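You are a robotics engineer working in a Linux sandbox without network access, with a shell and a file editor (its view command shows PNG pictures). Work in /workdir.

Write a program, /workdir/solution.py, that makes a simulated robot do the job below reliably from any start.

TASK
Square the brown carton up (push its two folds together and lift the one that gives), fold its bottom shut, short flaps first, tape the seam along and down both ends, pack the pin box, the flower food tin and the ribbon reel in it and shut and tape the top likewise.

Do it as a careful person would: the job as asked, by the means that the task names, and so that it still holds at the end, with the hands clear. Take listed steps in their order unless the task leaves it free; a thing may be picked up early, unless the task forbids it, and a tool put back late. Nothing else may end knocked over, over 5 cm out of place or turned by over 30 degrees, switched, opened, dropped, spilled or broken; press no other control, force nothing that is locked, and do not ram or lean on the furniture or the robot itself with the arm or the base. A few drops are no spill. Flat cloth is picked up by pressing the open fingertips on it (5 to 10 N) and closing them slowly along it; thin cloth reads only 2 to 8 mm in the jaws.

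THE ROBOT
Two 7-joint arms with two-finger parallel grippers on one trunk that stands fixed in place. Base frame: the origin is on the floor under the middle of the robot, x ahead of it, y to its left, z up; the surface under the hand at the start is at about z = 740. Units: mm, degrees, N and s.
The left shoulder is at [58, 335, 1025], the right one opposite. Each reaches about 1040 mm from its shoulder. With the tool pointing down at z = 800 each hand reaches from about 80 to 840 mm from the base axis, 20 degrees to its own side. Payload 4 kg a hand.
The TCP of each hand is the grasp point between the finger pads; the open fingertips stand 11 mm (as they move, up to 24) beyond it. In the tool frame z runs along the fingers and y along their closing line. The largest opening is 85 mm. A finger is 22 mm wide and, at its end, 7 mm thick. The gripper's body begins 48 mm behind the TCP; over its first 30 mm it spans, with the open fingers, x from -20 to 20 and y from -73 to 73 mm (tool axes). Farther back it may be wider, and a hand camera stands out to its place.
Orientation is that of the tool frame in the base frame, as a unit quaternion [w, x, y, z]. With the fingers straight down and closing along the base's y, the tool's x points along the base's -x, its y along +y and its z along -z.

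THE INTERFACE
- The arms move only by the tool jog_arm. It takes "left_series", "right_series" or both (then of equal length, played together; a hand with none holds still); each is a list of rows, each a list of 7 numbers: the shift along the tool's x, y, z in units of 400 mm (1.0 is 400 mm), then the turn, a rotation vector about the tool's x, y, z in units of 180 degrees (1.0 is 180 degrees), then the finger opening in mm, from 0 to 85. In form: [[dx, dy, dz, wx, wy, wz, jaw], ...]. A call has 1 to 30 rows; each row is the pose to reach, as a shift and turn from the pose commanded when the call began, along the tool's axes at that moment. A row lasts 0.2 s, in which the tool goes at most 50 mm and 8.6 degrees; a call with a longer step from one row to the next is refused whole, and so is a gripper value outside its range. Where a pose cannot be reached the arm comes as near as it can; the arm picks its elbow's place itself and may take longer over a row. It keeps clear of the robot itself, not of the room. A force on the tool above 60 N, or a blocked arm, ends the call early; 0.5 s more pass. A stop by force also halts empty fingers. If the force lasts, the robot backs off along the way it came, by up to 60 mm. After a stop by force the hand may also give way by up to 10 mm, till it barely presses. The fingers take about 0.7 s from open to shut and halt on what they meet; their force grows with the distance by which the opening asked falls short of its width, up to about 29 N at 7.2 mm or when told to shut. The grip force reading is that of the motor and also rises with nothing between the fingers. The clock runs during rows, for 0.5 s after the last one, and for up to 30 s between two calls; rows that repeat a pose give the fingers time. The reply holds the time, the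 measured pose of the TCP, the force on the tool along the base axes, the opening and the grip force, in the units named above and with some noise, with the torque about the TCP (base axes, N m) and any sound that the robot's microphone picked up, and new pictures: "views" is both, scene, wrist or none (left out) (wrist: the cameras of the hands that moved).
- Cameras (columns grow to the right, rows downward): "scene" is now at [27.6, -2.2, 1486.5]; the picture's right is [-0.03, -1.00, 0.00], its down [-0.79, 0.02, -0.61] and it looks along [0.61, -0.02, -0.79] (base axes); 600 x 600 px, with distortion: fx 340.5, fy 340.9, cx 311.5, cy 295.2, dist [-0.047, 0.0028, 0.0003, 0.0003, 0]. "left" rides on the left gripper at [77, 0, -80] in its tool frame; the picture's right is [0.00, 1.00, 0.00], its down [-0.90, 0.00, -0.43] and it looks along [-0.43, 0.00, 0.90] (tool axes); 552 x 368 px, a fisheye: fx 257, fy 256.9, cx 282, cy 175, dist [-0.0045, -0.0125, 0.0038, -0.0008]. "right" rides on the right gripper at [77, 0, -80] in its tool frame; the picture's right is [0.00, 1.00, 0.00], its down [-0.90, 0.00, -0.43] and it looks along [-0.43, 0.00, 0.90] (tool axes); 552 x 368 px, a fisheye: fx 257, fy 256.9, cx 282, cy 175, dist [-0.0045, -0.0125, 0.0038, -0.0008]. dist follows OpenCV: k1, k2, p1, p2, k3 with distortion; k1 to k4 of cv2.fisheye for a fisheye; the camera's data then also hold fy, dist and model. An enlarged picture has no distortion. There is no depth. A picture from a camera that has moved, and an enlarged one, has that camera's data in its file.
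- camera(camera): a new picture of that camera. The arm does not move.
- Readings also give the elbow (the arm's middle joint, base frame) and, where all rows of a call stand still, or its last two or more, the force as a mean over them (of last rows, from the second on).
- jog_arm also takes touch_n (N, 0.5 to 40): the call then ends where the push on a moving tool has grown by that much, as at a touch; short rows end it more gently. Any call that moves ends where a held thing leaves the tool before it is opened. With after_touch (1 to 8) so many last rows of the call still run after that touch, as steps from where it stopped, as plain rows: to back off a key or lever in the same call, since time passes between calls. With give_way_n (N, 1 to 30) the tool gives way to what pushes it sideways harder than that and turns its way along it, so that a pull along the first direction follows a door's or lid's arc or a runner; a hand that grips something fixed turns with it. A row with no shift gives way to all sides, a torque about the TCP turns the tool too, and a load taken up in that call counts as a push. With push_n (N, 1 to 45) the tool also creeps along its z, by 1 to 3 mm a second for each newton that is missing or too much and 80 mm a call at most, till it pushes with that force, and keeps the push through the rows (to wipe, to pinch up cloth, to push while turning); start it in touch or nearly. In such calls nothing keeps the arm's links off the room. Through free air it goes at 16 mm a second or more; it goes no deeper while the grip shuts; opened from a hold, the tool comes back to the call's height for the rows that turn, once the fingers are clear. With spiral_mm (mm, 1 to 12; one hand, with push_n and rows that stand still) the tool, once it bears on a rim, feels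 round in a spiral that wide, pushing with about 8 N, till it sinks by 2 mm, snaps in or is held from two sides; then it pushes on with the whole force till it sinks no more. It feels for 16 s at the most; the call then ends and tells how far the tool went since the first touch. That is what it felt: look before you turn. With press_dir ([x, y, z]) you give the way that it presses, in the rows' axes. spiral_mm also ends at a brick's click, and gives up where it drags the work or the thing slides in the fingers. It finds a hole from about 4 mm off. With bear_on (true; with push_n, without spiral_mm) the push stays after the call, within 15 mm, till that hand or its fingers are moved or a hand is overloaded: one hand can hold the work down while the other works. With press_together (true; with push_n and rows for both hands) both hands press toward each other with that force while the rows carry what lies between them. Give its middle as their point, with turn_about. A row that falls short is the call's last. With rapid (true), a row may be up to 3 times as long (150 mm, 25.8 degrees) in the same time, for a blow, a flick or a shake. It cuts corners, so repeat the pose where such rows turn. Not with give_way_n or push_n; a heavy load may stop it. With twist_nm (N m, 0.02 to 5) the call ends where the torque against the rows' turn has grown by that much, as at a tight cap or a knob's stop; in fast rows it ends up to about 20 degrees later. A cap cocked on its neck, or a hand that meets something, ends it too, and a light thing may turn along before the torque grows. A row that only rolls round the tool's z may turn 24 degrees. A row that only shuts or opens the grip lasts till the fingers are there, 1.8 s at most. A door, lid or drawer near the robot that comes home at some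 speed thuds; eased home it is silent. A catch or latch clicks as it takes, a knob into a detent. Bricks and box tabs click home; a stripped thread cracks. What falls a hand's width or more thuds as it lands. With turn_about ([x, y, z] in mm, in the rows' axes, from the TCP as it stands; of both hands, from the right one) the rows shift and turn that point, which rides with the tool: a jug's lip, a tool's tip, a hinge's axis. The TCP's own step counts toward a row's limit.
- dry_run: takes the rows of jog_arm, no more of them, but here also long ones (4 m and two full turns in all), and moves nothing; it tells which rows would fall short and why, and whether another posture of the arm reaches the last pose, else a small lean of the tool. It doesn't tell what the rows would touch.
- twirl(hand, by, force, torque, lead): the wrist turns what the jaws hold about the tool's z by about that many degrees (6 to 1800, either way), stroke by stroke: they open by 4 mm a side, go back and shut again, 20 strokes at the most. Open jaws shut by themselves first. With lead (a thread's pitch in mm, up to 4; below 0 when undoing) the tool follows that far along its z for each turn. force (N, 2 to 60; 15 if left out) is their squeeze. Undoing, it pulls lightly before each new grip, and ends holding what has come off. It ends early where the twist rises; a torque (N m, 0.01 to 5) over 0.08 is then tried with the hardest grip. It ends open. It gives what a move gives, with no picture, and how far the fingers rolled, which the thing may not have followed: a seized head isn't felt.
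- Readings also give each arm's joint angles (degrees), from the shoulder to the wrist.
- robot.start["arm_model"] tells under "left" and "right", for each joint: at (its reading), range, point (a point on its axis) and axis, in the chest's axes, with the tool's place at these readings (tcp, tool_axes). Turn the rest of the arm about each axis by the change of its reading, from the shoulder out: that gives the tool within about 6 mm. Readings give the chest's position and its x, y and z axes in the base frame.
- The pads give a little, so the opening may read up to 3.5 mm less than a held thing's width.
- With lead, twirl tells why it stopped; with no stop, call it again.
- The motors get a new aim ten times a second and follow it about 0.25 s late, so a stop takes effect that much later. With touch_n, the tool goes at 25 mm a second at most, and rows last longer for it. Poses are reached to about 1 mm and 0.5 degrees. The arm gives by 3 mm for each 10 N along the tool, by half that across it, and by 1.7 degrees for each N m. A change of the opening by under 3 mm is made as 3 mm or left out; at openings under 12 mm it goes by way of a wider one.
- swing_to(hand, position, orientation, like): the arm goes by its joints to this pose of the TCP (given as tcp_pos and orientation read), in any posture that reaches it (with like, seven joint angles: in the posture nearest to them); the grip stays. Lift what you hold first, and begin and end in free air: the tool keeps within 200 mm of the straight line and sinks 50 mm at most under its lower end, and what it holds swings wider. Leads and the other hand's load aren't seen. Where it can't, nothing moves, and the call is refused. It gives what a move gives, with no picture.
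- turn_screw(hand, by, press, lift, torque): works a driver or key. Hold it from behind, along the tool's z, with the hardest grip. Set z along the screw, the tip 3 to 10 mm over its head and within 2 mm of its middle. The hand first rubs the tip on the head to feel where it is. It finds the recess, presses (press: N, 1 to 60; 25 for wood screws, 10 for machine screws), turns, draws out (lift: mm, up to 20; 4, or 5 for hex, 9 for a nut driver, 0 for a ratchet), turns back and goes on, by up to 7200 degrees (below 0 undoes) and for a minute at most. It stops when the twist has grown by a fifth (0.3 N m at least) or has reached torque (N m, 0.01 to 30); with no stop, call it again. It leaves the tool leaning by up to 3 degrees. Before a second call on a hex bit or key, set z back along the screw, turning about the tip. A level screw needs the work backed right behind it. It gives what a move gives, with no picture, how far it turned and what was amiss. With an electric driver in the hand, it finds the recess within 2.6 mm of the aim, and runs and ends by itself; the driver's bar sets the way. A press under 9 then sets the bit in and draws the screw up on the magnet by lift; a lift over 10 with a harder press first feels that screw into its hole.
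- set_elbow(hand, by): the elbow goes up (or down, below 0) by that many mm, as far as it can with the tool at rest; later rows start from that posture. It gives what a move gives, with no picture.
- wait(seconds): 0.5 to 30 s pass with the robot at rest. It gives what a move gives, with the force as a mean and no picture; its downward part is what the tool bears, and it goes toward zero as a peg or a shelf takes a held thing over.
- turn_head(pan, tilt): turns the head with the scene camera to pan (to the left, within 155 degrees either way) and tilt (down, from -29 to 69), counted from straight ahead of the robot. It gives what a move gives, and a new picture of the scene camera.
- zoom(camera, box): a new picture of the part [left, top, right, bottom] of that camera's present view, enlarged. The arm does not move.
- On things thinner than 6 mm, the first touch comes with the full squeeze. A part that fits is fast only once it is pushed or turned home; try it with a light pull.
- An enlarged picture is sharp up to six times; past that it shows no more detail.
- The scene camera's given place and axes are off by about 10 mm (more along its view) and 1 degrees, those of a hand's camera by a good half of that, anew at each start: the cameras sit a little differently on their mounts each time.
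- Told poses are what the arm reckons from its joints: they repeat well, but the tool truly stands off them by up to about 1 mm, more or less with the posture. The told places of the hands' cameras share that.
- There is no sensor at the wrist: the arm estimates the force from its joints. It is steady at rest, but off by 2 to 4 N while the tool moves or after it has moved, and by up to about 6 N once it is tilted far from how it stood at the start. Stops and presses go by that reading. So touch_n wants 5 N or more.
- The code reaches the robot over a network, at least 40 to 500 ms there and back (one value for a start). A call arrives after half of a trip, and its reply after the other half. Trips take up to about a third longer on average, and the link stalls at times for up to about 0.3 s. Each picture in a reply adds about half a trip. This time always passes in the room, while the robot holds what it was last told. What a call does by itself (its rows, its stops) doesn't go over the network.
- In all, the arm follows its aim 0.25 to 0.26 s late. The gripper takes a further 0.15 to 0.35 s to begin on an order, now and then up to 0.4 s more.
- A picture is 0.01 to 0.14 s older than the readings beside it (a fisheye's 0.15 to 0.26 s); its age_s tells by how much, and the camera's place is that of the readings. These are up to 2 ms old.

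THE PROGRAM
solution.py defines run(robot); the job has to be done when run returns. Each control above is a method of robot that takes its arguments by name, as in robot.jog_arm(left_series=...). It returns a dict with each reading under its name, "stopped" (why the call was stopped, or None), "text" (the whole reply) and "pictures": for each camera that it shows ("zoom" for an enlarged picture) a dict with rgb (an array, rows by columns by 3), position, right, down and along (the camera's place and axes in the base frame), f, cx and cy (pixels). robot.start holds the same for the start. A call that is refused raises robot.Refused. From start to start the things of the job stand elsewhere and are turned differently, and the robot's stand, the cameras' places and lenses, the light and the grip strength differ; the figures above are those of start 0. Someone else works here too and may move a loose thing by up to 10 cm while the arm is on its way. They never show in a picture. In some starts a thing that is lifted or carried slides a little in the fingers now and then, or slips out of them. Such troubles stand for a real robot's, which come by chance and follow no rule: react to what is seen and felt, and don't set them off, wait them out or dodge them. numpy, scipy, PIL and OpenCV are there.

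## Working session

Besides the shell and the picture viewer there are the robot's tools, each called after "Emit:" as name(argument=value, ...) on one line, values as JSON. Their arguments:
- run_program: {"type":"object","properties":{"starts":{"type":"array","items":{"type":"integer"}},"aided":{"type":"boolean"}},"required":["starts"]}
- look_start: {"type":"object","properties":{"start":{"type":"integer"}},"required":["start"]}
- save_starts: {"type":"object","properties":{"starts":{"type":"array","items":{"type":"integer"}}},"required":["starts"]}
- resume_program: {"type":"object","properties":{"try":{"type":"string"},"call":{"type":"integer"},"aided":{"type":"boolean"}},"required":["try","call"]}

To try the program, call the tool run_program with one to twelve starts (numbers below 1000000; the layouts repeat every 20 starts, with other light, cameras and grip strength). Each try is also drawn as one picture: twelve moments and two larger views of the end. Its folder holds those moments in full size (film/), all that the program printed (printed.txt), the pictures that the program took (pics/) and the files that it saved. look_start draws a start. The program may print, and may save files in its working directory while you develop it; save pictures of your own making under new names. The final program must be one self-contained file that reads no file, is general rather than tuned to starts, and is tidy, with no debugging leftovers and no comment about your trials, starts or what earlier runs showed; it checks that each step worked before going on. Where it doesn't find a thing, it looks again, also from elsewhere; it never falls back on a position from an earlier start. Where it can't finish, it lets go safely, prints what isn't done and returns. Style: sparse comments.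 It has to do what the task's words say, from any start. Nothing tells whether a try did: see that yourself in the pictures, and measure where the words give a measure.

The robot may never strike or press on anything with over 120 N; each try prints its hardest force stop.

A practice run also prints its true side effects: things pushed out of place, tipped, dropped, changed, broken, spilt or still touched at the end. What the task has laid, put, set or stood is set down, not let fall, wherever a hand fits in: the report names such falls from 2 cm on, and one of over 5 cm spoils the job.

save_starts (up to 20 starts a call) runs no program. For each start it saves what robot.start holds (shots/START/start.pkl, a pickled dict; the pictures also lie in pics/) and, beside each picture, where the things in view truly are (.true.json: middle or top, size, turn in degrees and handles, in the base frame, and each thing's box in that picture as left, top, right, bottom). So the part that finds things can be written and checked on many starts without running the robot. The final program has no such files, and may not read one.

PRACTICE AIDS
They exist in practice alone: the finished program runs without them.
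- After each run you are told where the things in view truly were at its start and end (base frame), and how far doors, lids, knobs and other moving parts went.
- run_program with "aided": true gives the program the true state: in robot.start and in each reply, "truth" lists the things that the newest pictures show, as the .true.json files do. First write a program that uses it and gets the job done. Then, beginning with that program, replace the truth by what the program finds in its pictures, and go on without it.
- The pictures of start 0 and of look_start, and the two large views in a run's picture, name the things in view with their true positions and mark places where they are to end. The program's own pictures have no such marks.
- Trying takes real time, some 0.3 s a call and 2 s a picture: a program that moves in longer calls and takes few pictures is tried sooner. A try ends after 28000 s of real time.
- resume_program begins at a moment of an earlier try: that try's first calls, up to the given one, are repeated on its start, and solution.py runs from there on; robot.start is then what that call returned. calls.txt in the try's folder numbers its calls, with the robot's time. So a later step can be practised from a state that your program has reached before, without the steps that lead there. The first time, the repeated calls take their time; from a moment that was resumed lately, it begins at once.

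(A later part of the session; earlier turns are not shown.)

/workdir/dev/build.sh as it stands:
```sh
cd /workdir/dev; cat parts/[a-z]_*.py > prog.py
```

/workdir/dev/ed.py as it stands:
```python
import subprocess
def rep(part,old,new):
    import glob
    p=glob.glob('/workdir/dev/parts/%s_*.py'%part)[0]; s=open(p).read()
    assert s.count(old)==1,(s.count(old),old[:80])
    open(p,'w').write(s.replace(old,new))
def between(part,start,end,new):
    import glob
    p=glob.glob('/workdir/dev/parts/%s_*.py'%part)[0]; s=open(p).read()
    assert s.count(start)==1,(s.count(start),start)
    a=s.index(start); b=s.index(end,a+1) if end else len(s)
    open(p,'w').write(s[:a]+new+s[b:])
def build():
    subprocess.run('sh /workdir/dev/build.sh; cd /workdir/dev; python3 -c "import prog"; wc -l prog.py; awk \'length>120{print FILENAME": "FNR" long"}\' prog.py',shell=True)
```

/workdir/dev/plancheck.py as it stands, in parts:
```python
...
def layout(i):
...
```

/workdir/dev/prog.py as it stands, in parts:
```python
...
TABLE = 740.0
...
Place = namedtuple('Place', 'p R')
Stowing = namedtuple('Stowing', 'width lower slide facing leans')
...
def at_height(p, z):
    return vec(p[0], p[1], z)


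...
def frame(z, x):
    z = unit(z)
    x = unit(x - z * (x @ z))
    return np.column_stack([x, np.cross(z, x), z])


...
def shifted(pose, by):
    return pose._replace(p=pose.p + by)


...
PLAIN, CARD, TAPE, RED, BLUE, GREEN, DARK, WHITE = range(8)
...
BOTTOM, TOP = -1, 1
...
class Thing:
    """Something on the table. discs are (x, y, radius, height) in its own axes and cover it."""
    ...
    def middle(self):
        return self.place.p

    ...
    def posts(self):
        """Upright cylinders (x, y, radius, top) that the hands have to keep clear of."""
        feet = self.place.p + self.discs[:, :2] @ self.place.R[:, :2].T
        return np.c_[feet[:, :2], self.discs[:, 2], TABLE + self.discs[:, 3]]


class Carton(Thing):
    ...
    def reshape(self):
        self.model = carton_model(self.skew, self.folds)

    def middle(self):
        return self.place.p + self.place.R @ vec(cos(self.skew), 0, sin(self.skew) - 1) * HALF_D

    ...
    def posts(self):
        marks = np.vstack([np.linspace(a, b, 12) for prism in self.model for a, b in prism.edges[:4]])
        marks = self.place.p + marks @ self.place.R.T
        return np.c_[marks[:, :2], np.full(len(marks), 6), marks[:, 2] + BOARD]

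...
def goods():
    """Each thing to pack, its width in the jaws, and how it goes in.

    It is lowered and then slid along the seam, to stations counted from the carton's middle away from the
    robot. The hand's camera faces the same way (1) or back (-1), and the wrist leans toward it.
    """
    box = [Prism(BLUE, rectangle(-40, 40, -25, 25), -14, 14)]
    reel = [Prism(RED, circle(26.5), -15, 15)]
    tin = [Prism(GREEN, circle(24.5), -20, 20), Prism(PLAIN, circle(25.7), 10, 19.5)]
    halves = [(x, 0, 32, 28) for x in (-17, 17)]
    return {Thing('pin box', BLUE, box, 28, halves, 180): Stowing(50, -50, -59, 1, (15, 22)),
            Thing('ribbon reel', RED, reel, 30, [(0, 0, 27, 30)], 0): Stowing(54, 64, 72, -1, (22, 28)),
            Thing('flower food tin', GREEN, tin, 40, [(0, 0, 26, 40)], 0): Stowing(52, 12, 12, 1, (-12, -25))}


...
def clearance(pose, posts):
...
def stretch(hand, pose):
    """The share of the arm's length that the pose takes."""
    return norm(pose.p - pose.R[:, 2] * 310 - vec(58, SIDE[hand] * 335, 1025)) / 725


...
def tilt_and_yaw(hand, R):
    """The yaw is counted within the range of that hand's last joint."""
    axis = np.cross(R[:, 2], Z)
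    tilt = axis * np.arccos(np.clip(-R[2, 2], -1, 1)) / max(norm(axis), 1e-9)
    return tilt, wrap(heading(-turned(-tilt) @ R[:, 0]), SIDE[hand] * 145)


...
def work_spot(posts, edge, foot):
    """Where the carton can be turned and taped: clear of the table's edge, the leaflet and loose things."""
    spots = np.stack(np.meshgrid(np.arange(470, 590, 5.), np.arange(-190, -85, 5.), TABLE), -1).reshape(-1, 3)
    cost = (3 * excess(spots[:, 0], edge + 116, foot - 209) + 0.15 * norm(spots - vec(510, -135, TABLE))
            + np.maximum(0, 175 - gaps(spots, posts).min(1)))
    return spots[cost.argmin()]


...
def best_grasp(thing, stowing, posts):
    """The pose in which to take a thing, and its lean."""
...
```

```bash
cd /workdir; cat dev/plancheck.py; cat dev/inside.py; sed -n 660,712p solution.py; sed -n '/    def around/,/^$/p' solution.py
```

```text
from vis import *
def layout(i):
    t={o['name']:o for f in glob.glob('/workdir/shots/%d/pics/*.true.json'%i) for o in json.load(open(f))['things']}
    if 'brown carton' not in t:
        o=t['brown carton inside']; R=rot(Z,o['yaw']); t['brown carton']=dict(centre=list(at_height(vec(*o['top'])+R[:,1]*44,742)),yaw=o['yaw']); print(i,'guess')
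    c=Carton(); o=t['brown carton']; R=rot(Z,o['yaw'])
    for k in ('brown carton back wall','brown carton right wall'):
        if k in t and (vec(*t[k]['centre'])-o['centre'])@R[:,0]<0: R=rot(Z,180)@R; break
    c.place=Place(vec(*o['centre'])+Z*71.75,R)
    gun=tape_gun(); o=t.get('red tape gun',dict(centre=[580,-460,769],yaw=0,handles=[[480,-460,769]])); gun.place=Place(vec(*o['centre']),rot(Z,o['yaw']))
    if (vec(*o['handles'][0])-o['centre'])@gun.place.R[:,0]>0: gun.place=Place(gun.place.p,rot(Z,180)@gun.place.R)
    lf=leaflet(); o=t.get('carton leaflet',dict(centre=[850,-100,873],yaw=-90)); R=rot(Z,wrap(o['yaw']+90,0) if abs(wrap(o['yaw']+90))<90 else o['yaw']-90); lf.place=Place(vec(*o['centre'])-R[:,0]*92,R)
    G=goods()
    for g in G:
        if g.name in t: g.place=Place(vec(*t[g.name]['centre']),rot(Z,t[g.name]['yaw']))
        else: print(i,'missing',g.name)
    return c,gun,lf,G
if __name__=='__main__':
  ims=[]
  for i in range(20):
    c,gun,lf,G=layout(i); edge=min(400,c.middle()[0]-130)
    im=np.full((400,500,3),255,np.uint8); P=lambda p:(int(250-(p[1]+130)*.45),int(400-(p[0]-200)*.55*.82))
    edge=min(edge,362 if i in (3,) else 330)
    fixed=np.vstack([lf.posts()[:21],gun.posts()]); obstacles=[fixed]+[g.posts() for g in G]
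    t0=time.time(); r=drag_route(vec(*c.middle()[:2],heading(c.place.R[:,0])),fixed,obstacles[1:],edge); dt=time.time()-t0
    mv=''
    for g in G:
        if hindrance(r,g.posts())>0:
            sh=free_spot(g,r,np.vstack([t.posts() for t in (c,lf,gun,*G) if t is not g]),edge); mv+=' move %s %s'%(g.name[:3],sh[:2]); cv2.arrowedLine(im,P(g.place.p),P(g.place.p+sh),(0,0,0),2); g.place=Place(g.place.p+sh,g.place.R)
    mv+=' fixed %.0f'%hindrance(r,fixed)
    for o in obstacles:
        for p in o: cv2.circle(im,P(p),int(p[2]*.45),(0,0,200),1)
    def rect(x,y,yaw,col,half=FLAT_HALF):
        R=rot(Z,yaw); pts=[P(vec(x,y,0)+R@vec(a*half[0],b*half[1],0)) for a,b in ((1,1),(1,-1),(-1,-1),(-1,1))]
        cv2.polylines(im,[np.array(pts)],True,col,1)
    for s in r[::3]: rect(*s,(200,200,200))
    rect(*c.middle()[:2],heading(c.place.R[:,0]),(0,150,0))
    f=r[-1] if len(r) else (*c.middle()[:2],heading(c.place.R[:,0]))
    rect(*f,(255,0,0)); rect(*f,(255,0,255),HANDS_HALF)
    cv2.line(im,P((edge,-700)),P((edge,400)),(0,0,0))
    spot=work_spot(np.vstack([t.posts() for t in [gun,*G]]),edge,lf.posts()[:,0].min()-10); cv2.circle(im,P(spot),int(125*.45),(0,160,255),1)
    c.skew=90; c.folds[BOTTOM]=[90]*4; c.reshape(); c.place=Place(at_height(spot,TABLE+53),frame(-Y,X))
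    o=''
    rest=list(G)
    for g in G:
        rest.remove(g); posts=np.vstack([t.posts() for t in [c,lf,gun,*rest]])
        pose,lean=best_grasp(g,G[g],posts); tilt,yaw=tilt_and_yaw('left',pose.R)
        o+=' | %s lean %d roll %d yaw %d room %d str %.2f'%(g.name[:3],lean,np.degrees(np.arcsin(pose.R[2,1])),yaw,min(clearance(shifted(pose,Z*k),posts) for k in (0,40)),stretch('left',pose))
    print(i,'%.1fs'%dt,len(r),np.round(f),spot[:2],mv,o.replace('lean ','').replace('roll ','').replace('yaw ',''))
    cv2.putText(im,str(i),(5,20),0,.7,(0,0,0)); ims.append(im[60:360,50:450])
  cv2.imwrite('/workdir/m.png',np.vstack([np.hstack(ims[k:k+4]) for k in range(0,20,4)]))
import sys,re,os; sys.path.insert(0,'/workdir/dev')
from vis import *
ims=[]
for run in sys.argv[1:]:
    S={int(f.split('_')[-2]):pickle.load(open(f,'rb')) for f in glob.glob('/workdir/runs/%s/step_*.pkl'%run)}
    if 11 not in S: continue
    shots=[d for d in (pickle.load(open(f,'rb')) for f in sorted(glob.glob('/workdir/runs/%s/z*.pkl'%run))) if d['camera']=='left'][:3]
    for k,d in enumerate(shots):
        s=S[9+k]; sh=d['shot']; sh['rgb']=cv2.imdecode(sh['rgb'],1); pic=Picture(sh,s['eyes']['white']); c=s['carton']; o=[]; items=[]
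        for th in s['goods']:
            t0=time.time()
            start=Place(at_height(c.place.p,TABLE+7.5+th.height/2),frame(Z,c.seam()))
            pl=pic.best(th.model,[pic.fit(th.model,start,90,th.symmetry/2)])
            tr=[v for n,v in d['truth'].items() if n.endswith(th.name) and 'centre' in v]
            o.append('%s %.2f @%s err %s'%(th.name[:4],pic.score(th.model,pl),((pl.p-c.place.p)@frame(Z,-c.seam()))[:2].round(),(pl.p-tr[0]['centre'])[:2].round() if tr else None)); items.append((th.model,pl))
        print(run,k,' | '.join(o)); ims.append(cv2.resize(draw(sh,pic,items),(330,330)))
cv2.imwrite('/workdir/m.png',np.vstack([np.hstack(ims[i:i+3]) for i in range(0,min(9,len(ims)),3)]))
                                             like=[-40, 14, -35, 92, 8, 78, 5])
        self.forget_aims()

    def shift(self, shifts, **options):
        return self.move({hand: [shifted(self.aim[hand], by)] for hand, by in shifts.items()}, **options)

    def grip(self, hand, jaw):
        self.play({hand: [self.aim[hand]._replace(jaw=jaw)]})
        return self.pose(hand).jaw


# ---------------------------------------------------------------- planning

FLAT_HALF = vec(HALF_U + HALF_D, HINGE['long'] + FLAP)
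HANDS_HALF = vec(HALF_U + HALF_D + 62, 70)
GRASP_HEIGHT = 20


def excess(value, low, high):
    return np.maximum(0, np.maximum(low - value, value - high))


def overlap(x, y, yaw, half, posts):
    """How deep the posts stand in a rectangle at each of these places; below 0, how far off they are."""
    c, s, deepest = cos(yaw), sin(yaw), -np.inf
    for post in posts:
        dx, dy = post[0] - x, post[1] - y
        u, h = abs(dx * c + dy * s) - half[0], abs(dy * c - dx * s) - half[1]
        distance = np.hypot(np.maximum(u, 0), np.maximum(h, 0)) + np.minimum(np.maximum(u, h), 0)
        deepest = np.maximum(deepest, post[2] - distance)
    return deepest


def drag_route(start, fixed, movable, edge):
    """Places (x, y, yaw) by which the flat carton gets to lie across the robot with room at both folds.

    fixed is the posts that must not be touched, movable those of each thing that could be set aside.
    The route holds only the start if the carton lies well enough.
    """
    cell, origin = vec(12, 12, 5), np.array((18, 20, 36))
    x, y, yaw = np.meshgrid(*[at + size * np.arange(-k, k) for at, size, k in zip(start, cell, origin)], indexing='ij')
    flat, hands = (overlap(x, y, yaw, half, fixed) for half in (FLAT_HALF, HANDS_HALF))
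    final = (8 * excess(wrap(yaw, -90), -96, -84) + 2 * excess(x, max(470, edge + 110), 590) + excess(y, -215, -70)
             + 1.5 * np.maximum(np.maximum(flat, hands) + 15, 0) + 10 * np.maximum(np.maximum(flat, hands), 0))
    toll = 0.5 * np.maximum(flat + 8, 0) + 0.3 * excess(x, edge + 85, 720)
    for posts in movable:
        flat, hands = (overlap(x, y, yaw, half, posts) for half in (FLAT_HALF, HANDS_HALF))
        final += 30 * ramp(np.maximum(flat, hands), -12, 0)
        toll += 2 * ramp(flat, 0, 10)
    toll[[0, -1]] = toll[:, [0, -1]] = 1e6
    steps = np.stack(np.meshgrid(*[(-1, 0, 1)] * 3, indexing='ij'), -1)
    cost = final
    for _ in range(60):
    def around(self, thing):
        return np.vstack([other.posts() for other in (self.carton, self.leaflet, *self.loose()) if other is not thing])
```

```bash
cd /workdir/dev; head -12 vis.py; cat > ordercheck.py <<'EOF'
from vis import *
tape_gun=Gun
import plancheck
plancheck.tape_gun=Gun
from plancheck import layout
for i in range(20):
    c,gun,lf,G=layout(i); edge=min(min(400,c.middle()[0]-130),362 if i==3 else 330)
    spot=work_spot(np.vstack([t.posts() for t in [gun,*G]]),edge,lf.posts()[:,0].min()-10)
    c.skew=90; c.folds[BOTTOM]=[90]*4; c.reshape(); c.place=Place(at_height(spot,TABLE+53),frame(-Y,X))
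    box,reel,tin=sorted(G,key=lambda g:['pin','rib','flo'].index(g.name[:3]))
    o=''
    for plan in ([(reel,Stowing(54,64,72,-1,(22,28))),(tin,Stowing(52,12,12,1,(-12,-25)))],[(tin,Stowing(52,64,73,-1,(22,28))),(reel,Stowing(54,13,13,1,(-12,-25)))]):
        rest=[g for g,_ in plan]
        for g,s in plan:
            rest.remove(g); posts=np.vstack([t.posts() for t in [c,lf,gun,*rest]])
            pose,lean=best_grasp(g,s,posts); tilt,yaw=tilt_and_yaw('left',pose.R)
            o+=' | %s l%3d r%3d y%4d room%4d s%.2f'%(g.name[:3],lean,np.degrees(np.arcsin(pose.R[2,1])),yaw,min(clearance(shifted(pose,Z*k),posts) for k in (0,40)),stretch('left',pose))
        o+='  ##'
    print('%2d'%i,reel.place.p[:2].round(),tin.place.p[:2].round(),o)
EOF
python3 ordercheck.py 2>&1 | tail -40; grep -n "^HALF_U\|HALF_U," parts/*.py | head -3
```

```text
import sys,json,pickle,glob,time; sys.path.insert(0,'/workdir/dev')
from prog import *
import prog
np.set_printoptions(precision=1, suppress=True, linewidth=200)
def load(path):
    c=json.load(open(path[:-4]+'.json')); c['rgb']=cv2.imread(path)[:,:,::-1].copy(); return c
def q2m(q): return Rotation.from_quat(np.roll(q,-1)).as_matrix()
COL={PLAIN:(255,255,0),CARD:(0,255,0),TAPE:(0,255,255),RED:(255,0,255),BLUE:(0,128,255),GREEN:(0,0,255),DARK:(0,255,0),WHITE:(0,0,255)}
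def draw(shot,pic,items,scale=1,im=None):
    if im is None: im=cv2.resize(shot['rgb'][:,:,::-1],None,fx=scale,fy=scale,interpolation=cv2.INTER_CUBIC)
    for model,place in items:
        pts,ac,a,b=visible_edges(model,(pic.eye-place.p)@place.R,4)
 0 [563. 179.] [679.  79.]  | rib l 22 r  0 y  14 room  81 s0.60 | flo l-12 r  0 y 180 room  55 s0.85  ## | flo l 22 r  0 y   0 room  67 s0.78 | rib l-12 r  0 y 179 room 159 s0.65  ##
 1 [517. 134.] [639.  52.]  | rib l 22 r  0 y  12 room  81 s0.57 | flo l-12 r  0 y 177 room  36 s0.81  ## | flo l 22 r  0 y  12 room  31 s0.77 | rib l-12 r  0 y 177 room 115 s0.61  ##
 2 [401. 127.] [490. 107.]  | rib l 22 r  0 y  10 room  46 s0.45 | flo l-12 r  0 y 174 room  89 s0.59  ## | flo l 22 r  0 y   9 room  32 s0.55 | rib l-12 r  0 y 175 room 110 s0.48  ##
3 guess
 3 [423. 131.] [567. 114.]  | rib l 22 r  0 y   2 room 106 s0.45 | flo l-12 r  0 y 181 room  95 s0.69  ## | flo l 22 r  0 y   1 room  31 s0.62 | rib l-12 r  0 y 182 room 111 s0.50  ##
4 guess
 4 [742. 213.] [467. 168.]  | rib l 22 r  0 y   2 room 126 s0.80 | flo l-12 r  0 y 184 room 149 s0.53  ## | flo l 22 r  0 y   4 room 148 s0.47 | rib l-12 r  0 y 183 room 121 s0.87  ##
 5 [460. 128.] [593. 137.]  | rib l 22 r  0 y   7 room  99 s0.50 | flo l-12 r  0 y 184 room 117 s0.71  ## | flo l 22 r  0 y   4 room  30 s0.64 | rib l-12 r  0 y 187 room 108 s0.55  ##
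 6 [576. 235.] [455. 216.]  | rib l 22 r  0 y  13 room  20 s0.58 | flo l-12 r  0 y 177 room 198 s0.49  ## | flo l 22 r  0 y  12 room  87 s0.44 | rib l-12 r  0 y 178 room 176 s0.64  ##
 7 [386. 126.] [494. 133.]  | rib l 22 r  0 y   4 room  77 s0.42 | flo l-12 r  0 y 187 room 113 s0.59  ## | flo l 22 r  0 y   7 room  30 s0.53 | rib l-12 r  0 y 184 room 106 s0.47  ##
 8 [679. -22.] [534. 107.]  | rib l 22 r  0 y 279 room   9 s0.89 | flo l-12 r  0 y 186 room  88 s0.66  ## | flo l 22 r  0 y   6 room  87 s0.60 | rib l-12 r  0 y  99 room   9 s0.94  ##
 9 [374. 197.] [466. 131.]  | rib l 22 r  0 y  43 room  24 s0.44 | flo l-12 r  0 y 173 room 113 s0.55  ## | flo l 22 r  0 y   8 room  35 s0.50 | rib l-12 r  0 y 193 room 180 s0.41  ##
10 guess
10 [433. 223.] [578. 237.]  | rib l 22 r  0 y  19 room 103 s0.42 | flo l-12 r  0 y 185 room 180 s0.65  ## | flo l 22 r  0 y   5 room  30 s0.57 | rib l-12 r  0 y 184 room 203 s0.46  ##
11 [479. 129.] [725.  14.]  | rib l 22 r  0 y  12 room 106 s0.53 | flo l-25 r  0 y 181 room  14 s0.86  ## | flo l 22 r  0 y   1 room  16 s0.88 | rib l-12 r  0 y 177 room 110 s0.57  ##
12 [482. 111.] [606.  38.]  | rib l 22 r  0 y  13 room  80 s0.55 | flo l-12 r  0 y 179 room  25 s0.78  ## | flo l 22 r  0 y  14 room  19 s0.75 | rib l-12 r  0 y 178 room  96 s0.58  ##
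13 [456. 149.] [541. 117.]  | rib l 22 r  0 y   6 room  42 s0.47 | flo l-12 r  0 y 181 room  98 s0.65  ## | flo l 22 r  0 y   1 room  32 s0.59 | rib l-12 r  0 y 186 room 129 s0.53  ##
14 guess
14 [661. 112.] [493. 144.]  | rib l 22 r  0 y   2 room  36 s0.74 | flo l-12 r  0 y 175 room 126 s0.57  ## | flo l 22 r  0 y  10 room 121 s0.53 | rib l-12 r  0 y 182 room  73 s0.81  ##
15 [377. 152.] [437.  76.]  | rib l 22 r  0 y  21 room  16 s0.43 | flo l-12 r  0 y 175 room  58 s0.56  ## | flo l 22 r  0 y  10 room  13 s0.53 | rib l-12 r  0 y 186 room 136 s0.44  ##
16 [601. 239.] [543.  85.]  | rib l 22 r  0 y   9 room  67 s0.61 | flo l-12 r  0 y 184 room  66 s0.68  ## | flo l 22 r  0 y   4 room  65 s0.62 | rib l-12 r  0 y 174 room  65 s0.67  ##
17 [649. 195.] [517. 142.]  | rib l 22 r  0 y   9 room  23 s0.69 | flo l-12 r  0 y 178 room 123 s0.61  ## | flo l 22 r  0 y  13 room 102 s0.56 | rib l-12 r  0 y 174 room  92 s0.75  ##
18 [436.  92.] [789. 249.]  | rib l 22 r  0 y   5 room  71 s0.50 | flo l-12 r  0 y 180 room  50 s0.93  ## | flo l 22 r  0 y   0 room  53 s0.85 | rib l-12 r  0 y 185 room  72 s0.55  ##
19 guess
19 [711. 145.] [746.  60.]  | rib l 22 r  0 y   5 room  13 s0.79 | flo l-25 r  0 y 177 room  -2 s0.85  ## | flo l 22 r  0 y  -3 room  -2 s0.87 | rib l-12 r  0 y 185 room  25 s0.86  ##
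parts/b_models.py:35:HALF_U, HALF_D, BOARD, FLAP = 100, 70, 3.5, 71
parts/b_models.py:43:    left, right = vec(-HALF_U, 0, -HALF_D), vec(HALF_U, 0, -HALF_D)
parts/f_job.py:98:        slots = np.array([(HALF_D - HALF_U, end * h, 4) for end in (BOTTOM, TOP) for h in range(60, 115, 5)])
```

```bash
cd /workdir/dev; python3 - <<'EOF'
from ed import *
rep('b',"""            Thing('ribbon reel', RED, reel, 30, [(0, 0, 27, 30)], 0): Stowing(54, 64, 72, -1, (22, 28)),
            Thing('flower food tin', GREEN, tin, 40, [(0, 0, 26, 40)], 0): Stowing(52, 12, 12, 1, (-12, -25))}
""","""            Thing('flower food tin', GREEN, tin, 40, [(0, 0, 26, 40)], 0): Stowing(52, 64, 72, -1, (22, 28)),
            Thing('ribbon reel', RED, reel, 30, [(0, 0, 27, 30)], 0): Stowing(54, 13, 13, 1, (-12, -25))}
""")
build()
EOF
diff prog.py prog_084.py; cp prog.py ../solution.py; cp prog.py prog_085.py; python3 -c "import ast;ast.parse(open('/workdir/solution.py').read())"
```

```text
1759 prog.py
299,300c299,300
<             Thing('flower food tin', GREEN, tin, 40, [(0, 0, 26, 40)], 0): Stowing(52, 64, 72, -1, (22, 28)),
<             Thing('ribbon reel', RED, reel, 30, [(0, 0, 27, 30)], 0): Stowing(54, 13, 13, 1, (-12, -25))}
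---
>             Thing('ribbon reel', RED, reel, 30, [(0, 0, 27, 30)], 0): Stowing(54, 64, 72, -1, (22, 28)),
>             Thing('flower food tin', GREEN, tin, 40, [(0, 0, 26, 40)], 0): Stowing(52, 12, 12, 1, (-12, -25))}
```

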